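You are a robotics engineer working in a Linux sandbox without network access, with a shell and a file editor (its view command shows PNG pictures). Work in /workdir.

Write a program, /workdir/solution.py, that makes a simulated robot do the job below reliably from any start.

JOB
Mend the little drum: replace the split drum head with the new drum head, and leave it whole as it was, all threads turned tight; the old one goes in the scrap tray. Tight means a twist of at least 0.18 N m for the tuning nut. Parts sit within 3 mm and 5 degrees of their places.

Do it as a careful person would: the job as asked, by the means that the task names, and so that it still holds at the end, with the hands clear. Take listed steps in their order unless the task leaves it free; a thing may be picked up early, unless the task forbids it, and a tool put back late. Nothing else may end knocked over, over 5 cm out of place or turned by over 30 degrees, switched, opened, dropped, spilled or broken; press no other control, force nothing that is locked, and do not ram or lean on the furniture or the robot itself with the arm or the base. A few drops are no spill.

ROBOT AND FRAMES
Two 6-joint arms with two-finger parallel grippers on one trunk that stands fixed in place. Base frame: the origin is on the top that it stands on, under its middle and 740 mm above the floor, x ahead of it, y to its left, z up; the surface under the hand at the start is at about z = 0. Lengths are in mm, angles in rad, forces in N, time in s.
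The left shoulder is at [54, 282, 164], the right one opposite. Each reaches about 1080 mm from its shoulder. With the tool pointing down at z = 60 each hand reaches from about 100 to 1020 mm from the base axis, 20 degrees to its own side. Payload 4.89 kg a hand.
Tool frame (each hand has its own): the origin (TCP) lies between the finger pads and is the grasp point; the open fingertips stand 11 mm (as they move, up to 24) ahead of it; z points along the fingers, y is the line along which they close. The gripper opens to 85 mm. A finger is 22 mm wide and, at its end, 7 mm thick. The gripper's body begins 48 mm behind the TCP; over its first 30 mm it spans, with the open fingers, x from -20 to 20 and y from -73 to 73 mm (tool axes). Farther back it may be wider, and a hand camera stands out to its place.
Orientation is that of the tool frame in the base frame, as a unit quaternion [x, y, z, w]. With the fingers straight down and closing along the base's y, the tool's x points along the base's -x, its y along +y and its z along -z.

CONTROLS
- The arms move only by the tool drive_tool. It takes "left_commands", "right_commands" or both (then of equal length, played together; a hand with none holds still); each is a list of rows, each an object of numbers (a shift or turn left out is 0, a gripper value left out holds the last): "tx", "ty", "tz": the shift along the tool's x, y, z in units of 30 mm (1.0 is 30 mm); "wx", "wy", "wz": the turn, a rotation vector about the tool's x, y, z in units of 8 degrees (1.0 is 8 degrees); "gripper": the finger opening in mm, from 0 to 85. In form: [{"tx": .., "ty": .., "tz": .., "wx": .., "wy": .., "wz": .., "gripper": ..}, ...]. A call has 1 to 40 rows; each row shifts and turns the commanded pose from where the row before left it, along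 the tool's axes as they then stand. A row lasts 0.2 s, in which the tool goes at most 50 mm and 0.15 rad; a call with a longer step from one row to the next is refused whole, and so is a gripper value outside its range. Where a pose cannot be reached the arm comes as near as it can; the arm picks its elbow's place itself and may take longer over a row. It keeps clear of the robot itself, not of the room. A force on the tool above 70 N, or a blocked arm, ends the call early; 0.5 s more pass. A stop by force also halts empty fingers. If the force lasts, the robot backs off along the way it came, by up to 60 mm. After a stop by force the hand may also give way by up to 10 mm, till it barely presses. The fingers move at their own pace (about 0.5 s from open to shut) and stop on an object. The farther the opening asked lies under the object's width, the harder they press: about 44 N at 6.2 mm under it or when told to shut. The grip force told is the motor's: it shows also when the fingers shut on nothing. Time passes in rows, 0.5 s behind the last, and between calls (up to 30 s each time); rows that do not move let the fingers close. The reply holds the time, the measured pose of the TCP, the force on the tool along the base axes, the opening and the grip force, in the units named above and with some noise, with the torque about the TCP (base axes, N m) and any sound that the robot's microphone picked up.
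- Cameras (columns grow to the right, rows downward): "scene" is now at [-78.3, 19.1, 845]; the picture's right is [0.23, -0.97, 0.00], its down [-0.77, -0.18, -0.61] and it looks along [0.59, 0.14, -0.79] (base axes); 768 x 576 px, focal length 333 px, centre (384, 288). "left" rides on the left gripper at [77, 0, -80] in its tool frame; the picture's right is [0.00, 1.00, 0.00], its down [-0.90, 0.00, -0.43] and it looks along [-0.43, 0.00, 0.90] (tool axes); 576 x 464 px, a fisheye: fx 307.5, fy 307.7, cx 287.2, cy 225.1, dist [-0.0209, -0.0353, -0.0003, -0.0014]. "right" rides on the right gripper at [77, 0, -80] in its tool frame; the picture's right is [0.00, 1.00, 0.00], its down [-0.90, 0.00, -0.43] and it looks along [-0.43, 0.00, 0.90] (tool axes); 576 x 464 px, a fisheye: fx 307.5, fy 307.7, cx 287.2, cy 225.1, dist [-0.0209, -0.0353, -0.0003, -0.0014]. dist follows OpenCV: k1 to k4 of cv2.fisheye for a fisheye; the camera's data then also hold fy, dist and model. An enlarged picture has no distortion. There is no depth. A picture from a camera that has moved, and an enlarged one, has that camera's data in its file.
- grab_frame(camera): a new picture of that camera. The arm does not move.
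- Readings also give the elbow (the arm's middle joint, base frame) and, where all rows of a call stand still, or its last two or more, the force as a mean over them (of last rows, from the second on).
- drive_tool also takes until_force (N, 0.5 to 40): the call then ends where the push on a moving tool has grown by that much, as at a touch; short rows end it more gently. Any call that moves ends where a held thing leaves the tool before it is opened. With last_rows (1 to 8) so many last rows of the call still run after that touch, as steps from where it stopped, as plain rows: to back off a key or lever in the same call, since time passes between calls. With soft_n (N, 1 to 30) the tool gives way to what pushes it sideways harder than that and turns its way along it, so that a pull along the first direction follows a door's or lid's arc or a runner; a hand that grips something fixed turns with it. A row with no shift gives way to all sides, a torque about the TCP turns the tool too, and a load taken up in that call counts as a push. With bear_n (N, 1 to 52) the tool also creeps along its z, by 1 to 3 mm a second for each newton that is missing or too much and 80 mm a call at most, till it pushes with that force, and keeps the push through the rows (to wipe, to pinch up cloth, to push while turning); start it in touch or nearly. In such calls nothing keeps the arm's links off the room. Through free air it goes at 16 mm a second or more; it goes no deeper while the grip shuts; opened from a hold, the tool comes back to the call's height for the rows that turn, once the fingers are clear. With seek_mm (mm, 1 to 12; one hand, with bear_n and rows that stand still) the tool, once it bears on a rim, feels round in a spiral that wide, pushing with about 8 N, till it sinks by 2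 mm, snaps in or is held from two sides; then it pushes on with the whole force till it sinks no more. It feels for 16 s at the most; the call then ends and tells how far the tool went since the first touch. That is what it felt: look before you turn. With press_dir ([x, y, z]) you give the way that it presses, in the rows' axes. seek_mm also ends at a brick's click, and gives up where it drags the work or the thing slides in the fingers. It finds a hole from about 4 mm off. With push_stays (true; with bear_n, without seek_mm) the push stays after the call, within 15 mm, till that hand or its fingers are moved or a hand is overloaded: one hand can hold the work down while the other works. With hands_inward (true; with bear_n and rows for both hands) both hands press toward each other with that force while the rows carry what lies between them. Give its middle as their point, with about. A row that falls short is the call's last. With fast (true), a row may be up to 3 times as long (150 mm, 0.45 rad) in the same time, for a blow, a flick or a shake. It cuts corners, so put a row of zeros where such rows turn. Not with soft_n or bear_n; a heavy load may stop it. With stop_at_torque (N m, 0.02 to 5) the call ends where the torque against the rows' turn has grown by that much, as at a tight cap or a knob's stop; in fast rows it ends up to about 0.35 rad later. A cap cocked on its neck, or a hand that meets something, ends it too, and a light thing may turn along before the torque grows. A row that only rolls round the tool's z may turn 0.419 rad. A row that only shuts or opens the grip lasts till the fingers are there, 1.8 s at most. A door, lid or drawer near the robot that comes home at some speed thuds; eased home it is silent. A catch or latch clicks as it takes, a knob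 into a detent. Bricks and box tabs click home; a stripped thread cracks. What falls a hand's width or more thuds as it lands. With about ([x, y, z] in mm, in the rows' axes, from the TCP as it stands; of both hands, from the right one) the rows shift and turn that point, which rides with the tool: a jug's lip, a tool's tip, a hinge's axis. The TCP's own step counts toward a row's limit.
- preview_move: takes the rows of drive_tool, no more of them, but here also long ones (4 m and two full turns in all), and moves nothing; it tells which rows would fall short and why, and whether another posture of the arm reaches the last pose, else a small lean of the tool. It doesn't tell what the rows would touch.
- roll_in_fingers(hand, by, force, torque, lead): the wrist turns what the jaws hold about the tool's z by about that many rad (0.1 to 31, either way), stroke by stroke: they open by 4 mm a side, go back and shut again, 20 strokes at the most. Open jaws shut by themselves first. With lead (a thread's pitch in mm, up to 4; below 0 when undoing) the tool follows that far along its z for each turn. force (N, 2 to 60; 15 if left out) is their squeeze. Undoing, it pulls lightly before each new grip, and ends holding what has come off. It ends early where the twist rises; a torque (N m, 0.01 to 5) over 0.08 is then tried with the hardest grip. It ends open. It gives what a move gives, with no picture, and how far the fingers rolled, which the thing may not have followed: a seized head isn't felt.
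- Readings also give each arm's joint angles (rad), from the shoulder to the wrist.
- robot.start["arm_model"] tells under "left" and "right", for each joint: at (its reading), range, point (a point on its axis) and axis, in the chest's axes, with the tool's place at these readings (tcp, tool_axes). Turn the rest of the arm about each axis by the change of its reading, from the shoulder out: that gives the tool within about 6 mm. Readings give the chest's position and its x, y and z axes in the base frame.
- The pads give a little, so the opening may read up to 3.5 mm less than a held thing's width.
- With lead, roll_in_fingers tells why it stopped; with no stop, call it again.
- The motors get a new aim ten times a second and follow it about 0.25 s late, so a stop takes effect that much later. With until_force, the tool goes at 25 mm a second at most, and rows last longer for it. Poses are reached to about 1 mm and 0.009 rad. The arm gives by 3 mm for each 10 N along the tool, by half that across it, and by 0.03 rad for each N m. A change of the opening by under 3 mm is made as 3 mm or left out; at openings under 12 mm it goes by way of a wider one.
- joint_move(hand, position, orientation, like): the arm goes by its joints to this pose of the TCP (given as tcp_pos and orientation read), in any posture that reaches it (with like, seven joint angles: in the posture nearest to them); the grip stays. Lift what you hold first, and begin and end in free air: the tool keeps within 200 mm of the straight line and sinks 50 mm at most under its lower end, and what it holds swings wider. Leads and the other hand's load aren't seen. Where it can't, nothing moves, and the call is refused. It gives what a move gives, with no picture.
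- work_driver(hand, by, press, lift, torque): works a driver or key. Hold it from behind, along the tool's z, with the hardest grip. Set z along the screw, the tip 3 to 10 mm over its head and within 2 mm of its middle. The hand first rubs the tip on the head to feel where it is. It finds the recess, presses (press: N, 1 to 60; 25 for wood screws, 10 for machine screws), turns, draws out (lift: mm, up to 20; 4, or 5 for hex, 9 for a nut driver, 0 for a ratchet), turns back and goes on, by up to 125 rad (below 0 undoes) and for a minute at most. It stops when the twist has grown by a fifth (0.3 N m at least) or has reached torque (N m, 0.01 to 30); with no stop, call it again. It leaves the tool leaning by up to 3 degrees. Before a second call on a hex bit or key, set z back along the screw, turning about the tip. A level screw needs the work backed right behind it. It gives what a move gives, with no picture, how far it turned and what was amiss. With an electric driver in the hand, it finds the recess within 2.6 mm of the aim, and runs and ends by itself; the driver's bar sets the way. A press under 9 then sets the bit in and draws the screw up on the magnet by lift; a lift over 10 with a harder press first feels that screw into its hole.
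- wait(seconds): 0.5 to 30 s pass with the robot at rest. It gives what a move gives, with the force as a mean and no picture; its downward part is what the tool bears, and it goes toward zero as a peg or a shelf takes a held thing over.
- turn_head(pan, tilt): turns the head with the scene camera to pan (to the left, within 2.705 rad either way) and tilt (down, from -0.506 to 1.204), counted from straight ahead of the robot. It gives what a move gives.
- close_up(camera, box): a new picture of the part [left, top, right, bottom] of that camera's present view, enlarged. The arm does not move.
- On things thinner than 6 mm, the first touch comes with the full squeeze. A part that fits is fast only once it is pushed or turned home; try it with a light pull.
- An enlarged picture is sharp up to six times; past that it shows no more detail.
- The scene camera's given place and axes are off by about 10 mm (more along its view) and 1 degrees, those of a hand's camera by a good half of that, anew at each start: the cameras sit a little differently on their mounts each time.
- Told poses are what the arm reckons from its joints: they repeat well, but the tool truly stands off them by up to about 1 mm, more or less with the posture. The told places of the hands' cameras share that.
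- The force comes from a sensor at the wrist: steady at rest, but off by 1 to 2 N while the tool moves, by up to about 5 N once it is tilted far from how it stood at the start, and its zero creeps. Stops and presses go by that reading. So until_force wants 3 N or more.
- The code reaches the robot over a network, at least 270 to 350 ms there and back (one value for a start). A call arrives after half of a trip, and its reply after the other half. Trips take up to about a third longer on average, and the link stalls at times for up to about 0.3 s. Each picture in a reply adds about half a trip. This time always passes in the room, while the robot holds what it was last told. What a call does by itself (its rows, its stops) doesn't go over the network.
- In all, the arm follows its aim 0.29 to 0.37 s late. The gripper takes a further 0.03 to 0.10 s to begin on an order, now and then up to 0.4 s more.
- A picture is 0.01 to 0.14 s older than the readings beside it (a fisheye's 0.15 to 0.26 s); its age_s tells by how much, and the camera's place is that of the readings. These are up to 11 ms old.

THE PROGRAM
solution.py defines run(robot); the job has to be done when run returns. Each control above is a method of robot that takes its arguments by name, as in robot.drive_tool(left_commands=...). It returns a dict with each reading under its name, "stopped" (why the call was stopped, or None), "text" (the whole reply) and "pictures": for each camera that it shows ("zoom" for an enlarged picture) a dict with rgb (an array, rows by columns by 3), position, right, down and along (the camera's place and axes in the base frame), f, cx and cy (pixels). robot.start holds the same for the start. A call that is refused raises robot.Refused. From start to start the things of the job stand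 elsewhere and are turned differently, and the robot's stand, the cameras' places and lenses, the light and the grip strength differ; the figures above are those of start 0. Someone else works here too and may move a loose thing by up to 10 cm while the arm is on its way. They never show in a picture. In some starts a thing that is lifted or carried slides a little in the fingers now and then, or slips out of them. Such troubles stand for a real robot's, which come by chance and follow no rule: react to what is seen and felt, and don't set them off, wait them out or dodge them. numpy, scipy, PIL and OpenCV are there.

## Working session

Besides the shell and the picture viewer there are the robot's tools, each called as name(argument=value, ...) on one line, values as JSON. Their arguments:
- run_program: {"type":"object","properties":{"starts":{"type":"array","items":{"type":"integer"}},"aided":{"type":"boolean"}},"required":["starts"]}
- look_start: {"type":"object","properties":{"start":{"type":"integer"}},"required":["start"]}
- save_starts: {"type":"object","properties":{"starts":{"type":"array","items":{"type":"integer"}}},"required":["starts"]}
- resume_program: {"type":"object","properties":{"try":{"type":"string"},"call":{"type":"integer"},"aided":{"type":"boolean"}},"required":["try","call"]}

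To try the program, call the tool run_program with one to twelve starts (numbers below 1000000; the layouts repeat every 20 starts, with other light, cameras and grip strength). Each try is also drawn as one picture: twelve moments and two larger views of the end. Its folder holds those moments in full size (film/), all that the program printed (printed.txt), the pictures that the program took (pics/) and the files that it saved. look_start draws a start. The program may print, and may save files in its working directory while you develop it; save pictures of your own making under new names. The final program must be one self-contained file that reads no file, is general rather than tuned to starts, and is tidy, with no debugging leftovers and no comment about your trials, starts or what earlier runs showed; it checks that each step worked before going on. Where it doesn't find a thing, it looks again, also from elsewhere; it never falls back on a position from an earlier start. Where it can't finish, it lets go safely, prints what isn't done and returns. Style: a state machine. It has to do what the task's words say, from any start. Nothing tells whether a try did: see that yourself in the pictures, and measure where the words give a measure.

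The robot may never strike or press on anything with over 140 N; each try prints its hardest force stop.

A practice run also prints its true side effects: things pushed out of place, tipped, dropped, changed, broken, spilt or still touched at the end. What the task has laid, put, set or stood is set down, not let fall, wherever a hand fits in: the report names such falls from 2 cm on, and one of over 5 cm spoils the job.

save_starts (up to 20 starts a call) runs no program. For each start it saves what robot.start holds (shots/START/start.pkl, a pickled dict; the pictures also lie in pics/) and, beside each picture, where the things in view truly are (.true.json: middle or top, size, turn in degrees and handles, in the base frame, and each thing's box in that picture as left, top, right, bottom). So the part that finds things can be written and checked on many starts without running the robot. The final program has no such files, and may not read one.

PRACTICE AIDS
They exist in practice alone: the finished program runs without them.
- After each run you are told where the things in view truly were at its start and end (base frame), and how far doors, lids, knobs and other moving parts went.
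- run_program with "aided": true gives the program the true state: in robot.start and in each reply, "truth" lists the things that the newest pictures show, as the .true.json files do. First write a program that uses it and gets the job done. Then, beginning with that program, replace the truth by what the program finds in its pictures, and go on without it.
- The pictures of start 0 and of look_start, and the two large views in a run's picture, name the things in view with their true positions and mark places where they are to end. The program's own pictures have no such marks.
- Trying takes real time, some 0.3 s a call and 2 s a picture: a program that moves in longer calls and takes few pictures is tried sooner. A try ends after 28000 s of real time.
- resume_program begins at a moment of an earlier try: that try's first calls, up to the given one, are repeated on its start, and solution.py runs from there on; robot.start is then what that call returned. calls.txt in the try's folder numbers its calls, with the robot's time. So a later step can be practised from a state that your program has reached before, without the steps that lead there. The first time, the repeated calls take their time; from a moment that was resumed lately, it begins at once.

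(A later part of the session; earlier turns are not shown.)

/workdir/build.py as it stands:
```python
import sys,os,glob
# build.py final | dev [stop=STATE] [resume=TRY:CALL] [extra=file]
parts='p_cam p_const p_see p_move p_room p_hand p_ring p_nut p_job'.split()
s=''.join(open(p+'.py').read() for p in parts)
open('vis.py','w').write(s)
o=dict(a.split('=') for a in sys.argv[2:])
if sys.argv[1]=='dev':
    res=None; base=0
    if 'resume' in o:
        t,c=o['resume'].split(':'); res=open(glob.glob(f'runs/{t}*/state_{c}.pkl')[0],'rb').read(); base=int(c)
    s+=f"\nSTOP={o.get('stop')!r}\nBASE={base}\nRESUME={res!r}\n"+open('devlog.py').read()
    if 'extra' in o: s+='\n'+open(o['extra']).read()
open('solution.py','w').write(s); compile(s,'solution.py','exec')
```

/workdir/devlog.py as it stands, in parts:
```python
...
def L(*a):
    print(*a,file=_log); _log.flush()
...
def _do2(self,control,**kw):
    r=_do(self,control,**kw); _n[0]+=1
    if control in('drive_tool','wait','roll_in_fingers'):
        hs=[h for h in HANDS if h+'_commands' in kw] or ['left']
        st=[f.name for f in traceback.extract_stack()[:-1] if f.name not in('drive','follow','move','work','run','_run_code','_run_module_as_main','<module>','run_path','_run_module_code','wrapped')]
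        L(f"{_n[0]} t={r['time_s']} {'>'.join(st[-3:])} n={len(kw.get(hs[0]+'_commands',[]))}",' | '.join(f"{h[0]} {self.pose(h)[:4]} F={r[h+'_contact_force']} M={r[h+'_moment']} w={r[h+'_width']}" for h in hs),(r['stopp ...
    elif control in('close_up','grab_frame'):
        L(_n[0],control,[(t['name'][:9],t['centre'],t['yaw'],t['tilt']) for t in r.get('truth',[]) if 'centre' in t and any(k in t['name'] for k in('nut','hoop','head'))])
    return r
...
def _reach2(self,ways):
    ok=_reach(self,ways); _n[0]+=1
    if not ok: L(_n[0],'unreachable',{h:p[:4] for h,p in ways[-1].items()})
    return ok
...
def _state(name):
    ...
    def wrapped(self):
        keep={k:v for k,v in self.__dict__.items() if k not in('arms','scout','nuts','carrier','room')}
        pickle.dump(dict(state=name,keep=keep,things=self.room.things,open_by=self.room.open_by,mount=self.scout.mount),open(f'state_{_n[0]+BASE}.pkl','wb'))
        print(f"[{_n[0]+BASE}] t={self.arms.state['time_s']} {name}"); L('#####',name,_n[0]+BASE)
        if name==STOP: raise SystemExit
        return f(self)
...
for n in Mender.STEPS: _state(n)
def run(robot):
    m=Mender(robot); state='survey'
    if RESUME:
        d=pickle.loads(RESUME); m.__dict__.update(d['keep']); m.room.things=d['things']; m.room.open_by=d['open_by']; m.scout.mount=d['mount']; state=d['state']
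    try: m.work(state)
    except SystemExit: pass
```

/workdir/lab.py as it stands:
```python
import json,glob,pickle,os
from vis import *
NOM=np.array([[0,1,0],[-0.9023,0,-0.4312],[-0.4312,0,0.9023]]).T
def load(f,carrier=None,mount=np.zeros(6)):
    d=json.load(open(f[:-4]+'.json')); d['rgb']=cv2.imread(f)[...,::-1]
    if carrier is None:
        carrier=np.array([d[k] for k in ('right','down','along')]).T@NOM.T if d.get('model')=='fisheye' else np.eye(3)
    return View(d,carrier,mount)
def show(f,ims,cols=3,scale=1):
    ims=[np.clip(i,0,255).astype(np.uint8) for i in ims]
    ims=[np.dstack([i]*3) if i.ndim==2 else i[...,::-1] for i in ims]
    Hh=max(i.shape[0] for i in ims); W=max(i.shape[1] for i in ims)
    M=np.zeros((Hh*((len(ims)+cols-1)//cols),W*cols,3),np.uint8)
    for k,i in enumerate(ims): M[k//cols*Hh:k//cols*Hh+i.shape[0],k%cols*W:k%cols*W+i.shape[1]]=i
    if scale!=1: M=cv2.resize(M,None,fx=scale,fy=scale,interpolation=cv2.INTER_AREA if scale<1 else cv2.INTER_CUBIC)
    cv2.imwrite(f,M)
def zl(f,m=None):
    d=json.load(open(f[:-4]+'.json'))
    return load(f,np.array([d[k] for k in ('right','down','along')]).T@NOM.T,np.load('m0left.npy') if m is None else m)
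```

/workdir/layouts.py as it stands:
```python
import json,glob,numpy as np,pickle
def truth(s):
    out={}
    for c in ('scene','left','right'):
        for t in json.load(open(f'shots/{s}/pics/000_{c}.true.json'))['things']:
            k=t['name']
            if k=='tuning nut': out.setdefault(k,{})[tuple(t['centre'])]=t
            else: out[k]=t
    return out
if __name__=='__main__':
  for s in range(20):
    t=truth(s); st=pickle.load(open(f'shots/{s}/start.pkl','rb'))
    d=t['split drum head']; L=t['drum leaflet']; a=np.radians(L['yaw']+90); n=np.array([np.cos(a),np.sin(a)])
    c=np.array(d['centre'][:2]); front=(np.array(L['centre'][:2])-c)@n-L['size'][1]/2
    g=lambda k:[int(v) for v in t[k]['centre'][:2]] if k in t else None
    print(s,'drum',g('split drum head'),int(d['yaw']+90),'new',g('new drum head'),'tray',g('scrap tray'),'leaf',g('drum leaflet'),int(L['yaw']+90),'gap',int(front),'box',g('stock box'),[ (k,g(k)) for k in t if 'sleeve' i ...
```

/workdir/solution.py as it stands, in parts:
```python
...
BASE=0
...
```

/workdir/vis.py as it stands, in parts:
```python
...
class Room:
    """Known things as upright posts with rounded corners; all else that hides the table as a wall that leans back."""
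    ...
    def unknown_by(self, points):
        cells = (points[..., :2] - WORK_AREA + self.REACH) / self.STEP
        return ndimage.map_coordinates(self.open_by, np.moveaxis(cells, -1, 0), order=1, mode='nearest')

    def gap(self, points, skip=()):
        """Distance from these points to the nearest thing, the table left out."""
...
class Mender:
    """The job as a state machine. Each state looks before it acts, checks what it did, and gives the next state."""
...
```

```bash
cd /workdir; ls -la --time-style=full-iso runs/015_start*/state_1.pkl runs/015_start*/log.txt; nproc; cat > t8.py <<'E'
from lab import *
from layouts import truth
ims=[]
for s in (1,3,9,11,16,19):
    d=pickle.load(open(f'runs/015_start{s}/state_28.pkl','rb')); t=truth(s); k=d['keep']
    print(s,'drum',k['drum'].round(2),np.mean([n['centre'] for n in t['tuning nut'].values()],0).round(1),'new',k['new_head'].round(),t['new drum head']['centre'],'tray',k['tray'].round(1),t['scrap tray']['centre'],t['scrap tray']['yaw'],'hoop',k['hoop'].round(2),'mount',d['mount'].round(3))
    r=Room(); r.things=d['things']; r.open_by=d['open_by']
    x,y=np.meshgrid(np.arange(900,-100,-3.),np.arange(750,-650,-3.),indexing='ij'); P=np.stack([x,y,0*x],-1)
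    g=r.gap(P); u=r.unknown_by(P)
    im=np.dstack([np.clip(g*3,0,255)]*3); im[g<0]=(0,120,255); im[u<0]=(255,80,80)
    for n,tt in t.items():
        if n=='tuning nut' or 'centre' not in tt: continue
        c=tt['centre']; box=cv2.boxPoints(((c[0],c[1]),tt['size'][:2],tt['yaw']))
        px=np.stack([(750-box[:,1])/3,(900-box[:,0])/3],-1).astype(np.int32); im=np.ascontiguousarray(im); cv2.polylines(im,[px],True,(0,200,0),1)
    ims.append(im)
show('v/a.png',ims,3)
E
python3 t8.py
```

```text
-rw-r--r-- 1 agent agent 5010 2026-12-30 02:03:08.187068361 +0000 runs/015_start1/log.txt
-rw-r--r-- 1 agent agent  713 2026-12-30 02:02:14.787411496 +0000 runs/015_start1/state_1.pkl
-rw-r--r-- 1 agent agent 5009 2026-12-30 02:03:06.009478063 +0000 runs/015_start11/log.txt
-rw-r--r-- 1 agent agent  713 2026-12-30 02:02:14.939221915 +0000 runs/015_start11/state_1.pkl
-rw-r--r-- 1 agent agent 4936 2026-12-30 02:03:02.009158067 +0000 runs/015_start16/log.txt
-rw-r--r-- 1 agent agent  713 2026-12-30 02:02:14.791980720 +0000 runs/015_start16/state_1.pkl
-rw-r--r-- 1 agent agent 4966 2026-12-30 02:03:31.734063623 +0000 runs/015_start19/log.txt
-rw-r--r-- 1 agent agent  713 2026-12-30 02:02:40.912577613 +0000 runs/015_start19/state_1.pkl
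-rw-r--r-- 1 agent agent 4965 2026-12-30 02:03:27.027756177 +0000 runs/015_start3/log.txt
-rw-r--r-- 1 agent agent  713 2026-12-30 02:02:37.978199824 +0000 runs/015_start3/state_1.pkl
-rw-r--r-- 1 agent agent 4920 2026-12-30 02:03:05.132446106 +0000 runs/015_start9/log.txt
-rw-r--r-- 1 agent agent  713 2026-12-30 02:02:14.974455170 +0000 runs/015_start9/state_1.pkl
2
1 drum [264.65  54.66  -0.37] [264.  55. 113.] new [318. 353.] [318.0, 354.0, 37.0] tray [ 401.5 -231.     0. ] [400.0, -230.0, 15.0] -90.0 hoop [5.45e+02 3.35e+02 3.50e-01] mount [ 6.973e+00  1.794e+00 -6.320e+00 -7.000e-03  2.000e-03  1.000e-03]
3 drum [316.03 157.71   0.56] [316.3 157.3 113. ] new [305. 448.] [306.0, 448.0, 37.0] tray [ 350.5 -129.     0. ] [350.0, -130.0, 15.0] -90.0 hoop [ 380. -400.    0.] mount [-1.638e+00 -5.859e+00  5.890e+00 -3.000e-03  0.000e+00 -1.000e-03]
9 drum [ 4.8077e+02  8.4610e+01 -9.0000e-02] [480.3  84.7 113. ] new [431. 327.] [409.0, 329.0, 37.0] tray [ 401.5 -231.     0. ] [400.0, -230.0, 15.0] -90.0 hoop [260.  20.   0.] mount [ 7.040e+00  1.181e+00 -5.912e+00  2.000e-03 -4.000e-03 -2.000e-03]
11 drum [171.74  63.21  -0.22] [172.   62.3 113. ] new [321. 338.] [323.0, 338.0, 37.0] tray [ 398.5 -229.5    0. ] [400.0, -230.0, 15.0] -90.0 hoop [410. 110.   0.] mount [ 1.332e+00 -6.090e-01 -1.852e+00 -1.000e-03 -0.000e+00  1.400e-02]
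16 drum [2.8144e+02 3.8740e+01 2.0000e-01] [281.7  38.7 113. ] new [378. 357.] [380.0, 359.0, 37.0] tray [ 403.  -229.5    0. ] [400.0, -230.0, 15.0] -90.0 hoop [4.55e+02 1.55e+02 3.50e-01] mount [-6.1140e+00  4.5030e+00  1.2773e+01 -7.0000e-03 -8.0000e-03  3.0000e-03]
19 drum [230.81 134.1    0.33] [230.3 134.  113. ] new [270. 396.] [259.0, 397.0, 37.0] tray [ 355.  -127.5    0. ] [350.0, -130.0, 15.0] -90.0 hoop [ 380. -400.    0.] mount [ 6.8440e+00 -3.9170e+00 -1.0199e+01 -1.0000e-02  1.0000e-03 -1.7000e-02]
```

View /workdir/v/a.png

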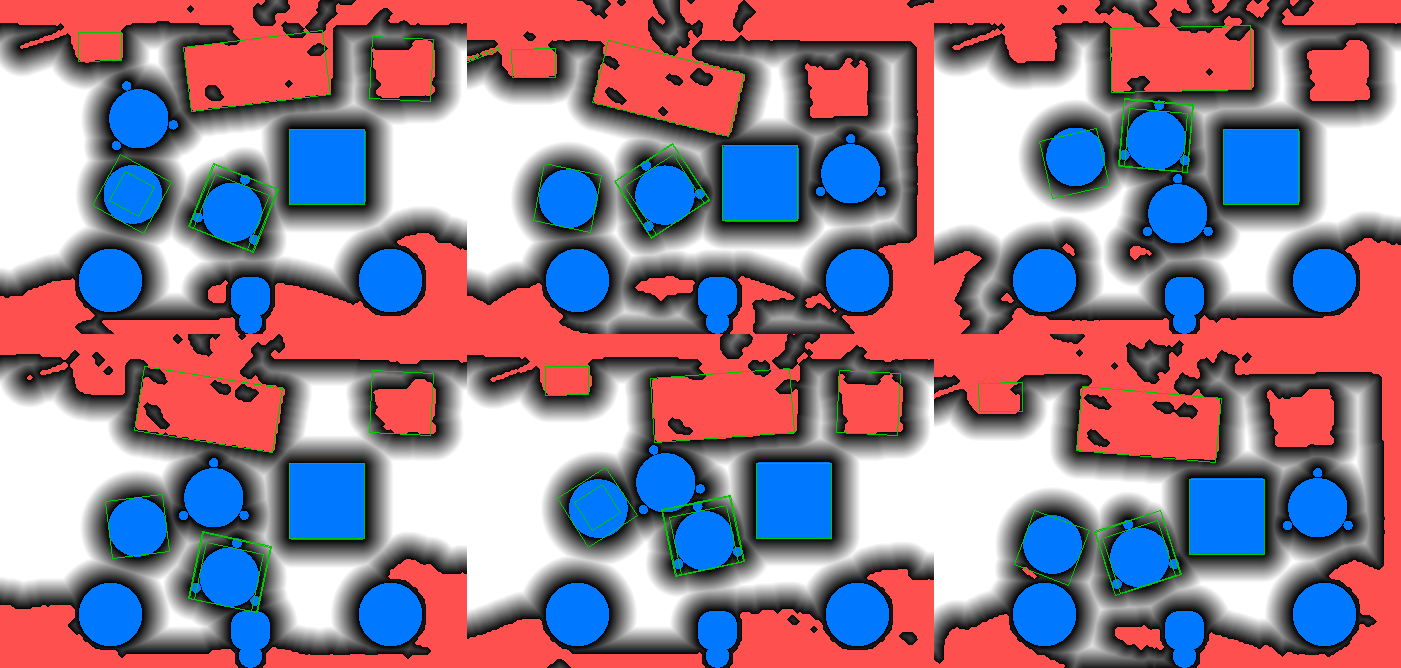

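```bash
cd /workdir; python3 - <<'E'
s=open('devlog.py').read()
s=s.replace("""def run(robot):
    m=Mender(robot)""","""_lg=Mender.let_go; _sb=[0]
def _lg2(self):
    _sb[0]+=1; L('!!!!! setback',sys.exc_info()[1])
    if _sb[0]>=MAXSET: raise SystemExit
    return _lg(self)
Mender.let_go=_lg2
def run(robot):
    m=Mender(robot)""")
s=s.replace("""L(_n[0],control,[(t['name'][:9],t['centre'],t['yaw'],t['tilt']) for t in r.get('truth',[]) if 'centre' in t and any(k in t['name'] for k in('nut','hoop','head'))])""",
"""tt=[f"{t['name'][:8]}{[int(v) for v in t['centre']]}y{int(t['yaw'])}t{t['tilt']}" for t in r.get('truth',[]) if 'centre' in t and any(k in t['name'] for k in('nut','hoop','head'))]
        L(_n[0]+BASE,control,' '.join(x for x in tt if x not in _seen)); _seen[:]=tt""")
s=s.replace("_n=[0]","_n=[0]; _seen=[]").replace('L(f"{_n[0]} t=','L(f"{_n[0]+BASE} t=').replace("L(_n[0],'unreach","L(_n[0]+BASE,'unreach")
s=s.replace("""print(f"[{_n[0]+BASE}] t={self.arms.state['time_s']} {name}")""","""print(f"[{_n[0]+BASE}]{name}",end=' ')""")
open('devlog.py','w').write(s)
s=open('build.py').read()
s=s.replace("\\nBASE=","\\nMAXSET={o.get('maxset',99)}\\nBASE=")
open('build.py','w').write(s)
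E
python3 build.py dev maxset=2
```

```text
(no output)
```

run_program(starts=[0,9,11,19,3,5], aided=true)

```text
start 0: the program ran to its end; ended at 529 s after 253 calls; force stops 0; side effects: none; picture: runs/016_start0/film.png
truly, at the start (base frame, mm): drum shell middle [397.0, 55.0, 58.0], turned -74.0 degrees; new drum head middle [251.0, 324.0, 37.0], turned 164.0 degrees; drum hoop middle [398.0, 56.0, 106.0], turned -74.0 degrees; tuning nut middle [486.0, 81.0, 113.0], turned -74.0 degrees; tuning nut middle [310.0, 125.0, 113.0], turned -74.0 degrees; tuning nut middle [359.0, -50.0, 113.0], turned -74.0 degrees; split drum head middle [385.0, 52.0, 95.0], turned -74.0 degrees; scrap top [400.0, -230.0, 4.0], turned -90.0 degrees; drum leaflet middle [657.0, 150.0, 133.0], turned -95.0 degrees; stock box middle [760.0, 450.0, 28.0], turned -89.0 degrees; scrap tray middle [400.0, -230.0, 15.0], turned -90.0 degrees; single sleeve middle [688.0, -452.0, 10.0], turned -89.0 degrees; single sleeve middle [693.0, -447.0, 6.0], turned -89.0 degrees; single sleeve middle [693.0, -454.0, 2.0], turned -93.0 degrees
truly, at the end (base frame, mm): drum shell middle [392.0, 54.0, 58.0], turned -74.0 degrees; new drum head middle [381.0, 51.0, 95.0], turned -163.0 degrees; drum hoop middle [229.0, -70.0, 10.0], turned -90.0 degrees; tuning nut middle [459.0, 240.0, 14.0], turned -85.0 degrees; tuning nut middle [220.0, -39.0, 14.0], turned -158.0 degrees; tuning nut middle [460.0, 380.0, 14.0], turned -68.0 degrees; split drum head middle [402.0, -229.0, 11.0], turned -51.0 degrees; scrap top [402.0, -232.0, 4.0], turned -90.0 degrees; drum leaflet middle [657.0, 150.0, 133.0], turned -95.0 degrees; scrap tray middle [402.0, -232.0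, 15.0], turned -90.0 degrees; round block middle [251.0, 324.0, 21.0], turned 163.0 degrees
[1]survey [28]nuts_off [50]nuts_off [72]nuts_off [93]nuts_off [96]hoop_off Setback while taking the hoop off: the ring finds nothing to rest on.
[139]hoop_off [166]old_head_out [203]old_head_out [206]new_head_on [250]hoop_on Setback while putting the hoop back: the new head does not sit on the shell.

start 9: the program crashed; ended at 530 s after 257 calls; force stops 0; side effects: none; picture: runs/016_start9/film.png
truly, at the start (base frame, mm): drum shell middle [493.0, 84.0, 58.0], turned -95.0 degrees; new drum head middle [409.0, 329.0, 37.0], turned -167.0 degrees; drum hoop middle [494.0, 84.0, 106.0], turned -95.0 degrees; tuning nut middle [585.0, 75.0, 113.0], turned -95.0 degrees; tuning nut middle [436.0, 180.0, 113.0], turned -95.0 degrees; tuning nut middle [420.0, -1.0, 113.0], turned -95.0 degrees; split drum head middle [480.0, 85.0, 95.0], turned -95.0 degrees; scrap top [400.0, -230.0, 4.0], turned -90.0 degrees; scrap tray middle [400.0, -230.0, 15.0], turned -90.0 degrees; drum leaflet middle [723.0, 10.0, 133.0], turned -89.0 degrees
truly, at the end (base frame, mm): drum shell middle [492.0, 84.0, 58.0], turned -94.0 degrees; new drum head middle [480.0, 84.0, 95.0], turned -155.0 degrees; drum hoop middle [492.0, 83.0, 108.0], turned -95.0 degrees; tuning nut middle [639.0, 320.0, 14.0], turned 112.0 degrees; tuning nut middle [600.0, 439.0, 14.0], turned 170.0 degrees; tuning nut middle [540.0, 500.0, 14.0], turned -158.0 degrees; split drum head middle [403.0, -234.0, 11.0], turned -51.0 degrees; scrap top [402.0, -233.0, 4.0], turned -90.0 degrees; stock box middle [760.0, 450.0, 28.0], turned -89.0 degrees; round block middle [409.0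, 329.0, 21.0], turned -167.0 degrees; pencil middle [775.0, 630.0, 3.0], turned -70.0 degrees
[1]survey [28]nuts_off [51]nuts_off [73]nuts_off [102]nuts_off [105]hoop_off [133]old_head_out [163]old_head_out [166]new_head_on [206]hoop_on [254]nuts_on Traceback (most recent call last):
  File "<frozen runpy>", line 203, in _run_module_as_main
  File "<frozen runpy>", line 88, in _run_code
  File "solution.py", line 1453, in run
    try: m.work(state)
         ~~~~~~^^^^^^^
  File "solution.py", line 1377, in work
    state = getattr(self, state)()
  File "solution.py", line 1440, in wrapped
    return f(self)
  File "solution.py", line 1328, in nuts_on
    self.fetch_nut(self.stray)
    ~~~~~~~~~~~~~~^^^^^^^^^^^^
  File "solution.py", line 1230, in fetch_nut
    end, axis = self.find_loose_nut(near, self.loose)
                ~~~~~~~~~~~~~~~~~~~^^^^^^^^^^^^^^^^^^
  File "solution.py", line 1426, in wrapped
    r=f(self,*a,**k)
  File "solution.py", line 1216, in find_loose_nut
    if (abs(floor - level) > 20 or self.room.unknown_by(spot) < -25 or base_distance(spot) < 110
                                   ~~~~~~~~~~~~~~~~~~~~^^^^^^
  File "solution.py", line 548, in unknown_by
    return ndimage.map_coordinates(self.open_by, np.moveaxis(cells, -1, 0), order=1, mode='nearest')
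           ~~~~~~~~~~~~~~~~~~~~~~~^^^^^^^^^^^^^^^^^^^^^^^^^^^^^^^^^^^^^^^^^^^^^^^^^^^^^^^^^^^^^^^^^^
    raise RuntimeError('input and output rank must be > 0')
RuntimeError: input and output rank must be > 0

start 11: the program crashed; ended at 529 s after 258 calls; force stops 0; side effects: none; picture: runs/016_start11/film.png
truly, at the start (base frame, mm): drum shell middle [184.0, 60.0, 58.0], turned -102.0 degrees; new drum head middle [323.0, 338.0, 37.0], turned -173.0 degrees; drum hoop middle [185.0, 60.0, 106.0], turned -102.0 degrees; tuning nut middle [275.0, 41.0, 113.0], turned -102.0 degrees; tuning nut middle [139.0, 162.0, 113.0], turned -102.0 degrees; tuning nut middle [102.0, -16.0, 113.0], turned -102.0 degrees; split drum head middle [172.0, 63.0, 95.0], turned -102.0 degrees; scrap top [400.0, -230.0, 4.0], turned -90.0 degrees; scrap tray middle [400.0, -230.0, 15.0], turned -90.0 degrees; drum leaflet middle [674.0, 125.0, 133.0], turned -99.0 degrees; single sleeve middle [688.0, -452.0, 10.0], turned -89.0 degrees; single sleeve middle [693.0, -447.0, 6.0], turned -89.0 degrees; single sleeve middle [693.0, -454.0, 2.0], turned -93.0 degrees
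truly, at the end (base frame, mm): drum shell middle [185.0, 67.0, 58.0], turned -97.0 degrees; new drum head middle [173.0, 69.0, 95.0], turned -163.0 degrees; drum hoop middle [186.0, 68.0, 106.0], turned -97.0 degrees; tuning nut middle [160.0, -140.0, 14.0], turned -83.0 degrees; tuning nut middle [519.0, 379.0, 14.0], turned -144.0 degrees; tuning nut middle [499.0, 280.0, 14.0], turned -100.0 degrees; split drum head middle [404.0, -231.0, 11.0], turned -51.0 degrees; scrap top [402.0, -233.0, 4.0], turned -90.0 degrees; drum leaflet middle [674.0, 125.0, 133.0], turned -99.0 degrees; round block middle [323.0, 338.0, 21.0], turned -173.0 degrees; stock box middle [760.0, 450.0, 28.0], turned -89.0 degrees
[1]survey [28]nuts_off [48]nuts_off [78]nuts_off [108]nuts_off [111]hoop_off [137]old_head_out [178]old_head_out [181]new_head_on [217]hoop_on [255]nuts_on Traceback (most recent call last):
  File "<frozen runpy>", line 203, in _run_module_as_main
  File "<frozen runpy>", line 88, in _run_code
  File "solution.py", line 1453, in run
    try: m.work(state)
         ~~~~~~^^^^^^^
  File "solution.py", line 1377, in work
    state = getattr(self, state)()
  File "solution.py", line 1440, in wrapped
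    return f(self)
  File "solution.py", line 1328, in nuts_on
    self.fetch_nut(self.stray)
    ~~~~~~~~~~~~~~^^^^^^^^^^^^
  File "solution.py", line 1230, in fetch_nut
    end, axis = self.find_loose_nut(near, self.loose)
                ~~~~~~~~~~~~~~~~~~~^^^^^^^^^^^^^^^^^^
  File "solution.py", line 1426, in wrapped
    r=f(self,*a,**k)
  File "solution.py", line 1216, in find_loose_nut
    if (abs(floor - level) > 20 or self.room.unknown_by(spot) < -25 or base_distance(spot) < 110
                                   ~~~~~~~~~~~~~~~~~~~~^^^^^^
  File "solution.py", line 548, in unknown_by
    return ndimage.map_coordinates(self.open_by, np.moveaxis(cells, -1, 0), order=1, mode='nearest')
           ~~~~~~~~~~~~~~~~~~~~~~~^^^^^^^^^^^^^^^^^^^^^^^^^^^^^^^^^^^^^^^^^^^^^^^^^^^^^^^^^^^^^^^^^^
    raise RuntimeError('input and output rank must be > 0')
RuntimeError: input and output rank must be > 0

start 19: the program ran to its end; ended at 431 s after 193 calls; force stops 0; side effects: none; picture: runs/016_start19/film.png
truly, at the start (base frame, mm): drum shell middle [242.0, 138.0, 58.0], turned -72.0 degrees; new drum head middle [259.0, 397.0, 37.0], turned 159.0 degrees; drum hoop middle [243.0, 138.0, 106.0], turned -72.0 degrees; tuning nut middle [330.0, 167.0, 113.0], turned -72.0 degrees; tuning nut middle [152.0, 204.0, 113.0], turned -72.0 degrees; tuning nut middle [209.0, 31.0, 113.0], turned -72.0 degrees; split drum head middle [230.0, 134.0, 95.0], turned -72.0 degrees; scrap top [350.0, -130.0, 4.0], turned -90.0 degrees; drum leaflet middle [629.0, 105.0, 133.0], turned -95.0 degrees; scrap tray middle [350.0, -130.0, 15.0], turned -90.0 degrees; stock box middle [710.0, 550.0, 28.0], turned -89.0 degrees
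truly, at the end (base frame, mm): drum shell middle [239.0, 141.0, 58.0], turned -68.0 degrees; new drum head middle [259.0, 397.0, 37.0], turned 159.0 degrees; drum hoop middle [393.0, -401.0, 10.0], turned -90.0 degrees; tuning nut middle [420.0, 260.0, 14.0], turned -68.0 degrees; tuning nut middle [421.0, 99.0, 14.0], turned 141.0 degrees; tuning nut middle [440.0, 180.0, 14.0], turned -143.0 degrees; split drum head middle [353.0, -132.0, 11.0], turned -128.0 degrees; scrap top [350.0, -130.0, 4.0], turned -90.0 degrees
[1]survey [28]nuts_off [49]nuts_off [71]nuts_off [92]nuts_off [95]hoop_off [121]old_head_out [158]old_head_out [161]new_head_on Setback while putting the new head on: the hands find no way to carry the new head.
[178]new_head_on Setback while putting the new head on: the hands find no way to carry the new head.

start 3: the program crashed; ended at 531 s after 257 calls; force stops 0; side effects: none; picture: runs/016_start3/film.png
truly, at the start (base frame, mm): drum shell middle [327.0, 164.0, 58.0], turned -57.0 degrees; new drum head middle [306.0, 448.0, 37.0], turned 169.0 degrees; drum hoop middle [328.0, 165.0, 106.0], turned -57.0 degrees; tuning nut middle [405.0, 214.0, 113.0], turned -57.0 degrees; tuning nut middle [223.0, 206.0, 113.0], turned -57.0 degrees; tuning nut middle [321.0, 52.0, 113.0], turned -57.0 degrees; split drum head middle [316.0, 157.0, 95.0], turned -57.0 degrees; scrap top [350.0, -130.0, 4.0], turned -90.0 degrees; drum leaflet middle [634.0, 145.0, 133.0], turned -104.0 degrees; stock box middle [710.0, 550.0, 28.0], turned -89.0 degrees; scrap tray middle [350.0, -130.0, 15.0], turned -90.0 degrees; pencil middle [725.0, 730.0, 3.0], turned -70.0 degrees
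truly, at the end (base frame, mm): drum shell middle [324.0, 168.0, 58.0], turned -54.0 degrees; new drum head middle [314.0, 161.0, 95.0], turned -120.0 degrees; drum hoop middle [325.0, 168.0, 106.0], turned -53.0 degrees; tuning nut middle [460.0, 320.0, 14.0], turned -158.0 degrees; tuning nut middle [160.0, 59.0, 14.0], turned 113.0 degrees; tuning nut middle [519.0, 460.0, 14.0], turned -113.0 degrees; split drum head middle [352.0, -131.0, 11.0], turned 9.0 degrees; scrap top [351.0, -131.0, 4.0], turned -90.0 degrees; stock box middle [710.0, 550.0, 28.0], turned -89.0 degrees; round block middle [306.0, 448.0, 21.0], turned 169.0 degrees; drum leaflet middle [634.0, 145.0, 133.0], turned -104.0 degrees; pencil middle [725.0, 730.0, 3.0], turned -70.0 degrees
[1]survey [28]nuts_off [50]nuts_off [72]nuts_off [94]nuts_off [97]hoop_off [124]old_head_out [153]old_head_out [156]new_head_on [199]hoop_on [254]nuts_on Traceback (most recent call last):
  File "<frozen runpy>", line 203, in _run_module_as_main
  File "<frozen runpy>", line 88, in _run_code
  File "solution.py", line 1453, in run
    try: m.work(state)
         ~~~~~~^^^^^^^
  File "solution.py", line 1377, in work
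    state = getattr(self, state)()
  File "solution.py", line 1440, in wrapped
    return f(self)
  File "solution.py", line 1328, in nuts_on
    self.fetch_nut(self.stray)
    ~~~~~~~~~~~~~~^^^^^^^^^^^^
  File "solution.py", line 1230, in fetch_nut
    end, axis = self.find_loose_nut(near, self.loose)
                ~~~~~~~~~~~~~~~~~~~^^^^^^^^^^^^^^^^^^
  File "solution.py", line 1426, in wrapped
    r=f(self,*a,**k)
  File "solution.py", line 1216, in find_loose_nut
    if (abs(floor - level) > 20 or self.room.unknown_by(spot) < -25 or base_distance(spot) < 110
                                   ~~~~~~~~~~~~~~~~~~~~^^^^^^
  File "solution.py", line 548, in unknown_by
    return ndimage.map_coordinates(self.open_by, np.moveaxis(cells, -1, 0), order=1, mode='nearest')
           ~~~~~~~~~~~~~~~~~~~~~~~^^^^^^^^^^^^^^^^^^^^^^^^^^^^^^^^^^^^^^^^^^^^^^^^^^^^^^^^^^^^^^^^^^
    raise RuntimeError('input and output rank must be > 0')
RuntimeError: input and output rank must be > 0

start 5: the program ran to its end; ended at 504 s after 237 calls; force stops 0; side effects: none; picture: runs/016_start5/film.png
truly, at the start (base frame, mm): drum shell middle [362.0, 99.0, 58.0], turned -60.0 degrees; new drum head middle [375.0, 398.0, 37.0], turned -178.0 degrees; drum hoop middle [363.0, 100.0, 106.0], turned -60.0 degrees; tuning nut middle [442.0, 146.0, 113.0], turned -60.0 degrees; tuning nut middle [260.0, 145.0, 113.0], turned -60.0 degrees; tuning nut middle [352.0, -12.0, 113.0], turned -60.0 degrees; split drum head middle [351.0, 93.0, 95.0], turned -60.0 degrees; scrap top [350.0, -180.0, 4.0], turned -90.0 degrees; drum leaflet middle [632.0, -16.0, 133.0], turned -94.0 degrees; scrap tray middle [350.0, -180.0, 15.0], turned -90.0 degrees
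truly, at the end (base frame, mm): drum shell middle [343.0, 100.0, 58.0], turned -50.0 degrees; new drum head middle [334.0, 91.0, 95.0], turned 162.0 degrees; drum hoop middle [386.0, -404.0, 10.0], turned -30.0 degrees; tuning nut middle [181.0, 40.0, 14.0], turned -68.0 degrees; tuning nut middle [541.0, 520.0, 14.0], turned -68.0 degrees; tuning nut middle [459.0, 579.0, 14.0], turned -99.0 degrees; split drum head middle [353.0, -184.0, 11.0], turned 8.0 degrees; scrap top [353.0, -183.0, 4.0], turned -90.0 degrees; scrap tray middle [353.0, -183.0, 15.0], turned -90.0 degrees; single sleeve middle [638.0, -401.0, 10.0], turned -89.0 degrees; single sleeve middle [643.0, -397.0, 6.0], turned -89.0 degrees; single sleeve middle [644.0, -404.0, 2.0], turned -93.0 degrees
[1]survey [28]nuts_off [50]nuts_off [72]nuts_off [101]nuts_off [104]hoop_off [130]old_head_out [163]old_head_out [166]new_head_on [204]hoop_on Setback while putting the hoop back: the hands find no way to carry the hoop.
[221]hoop_on Setback while putting the hoop back: the hands find no way to carry the hoop.
```

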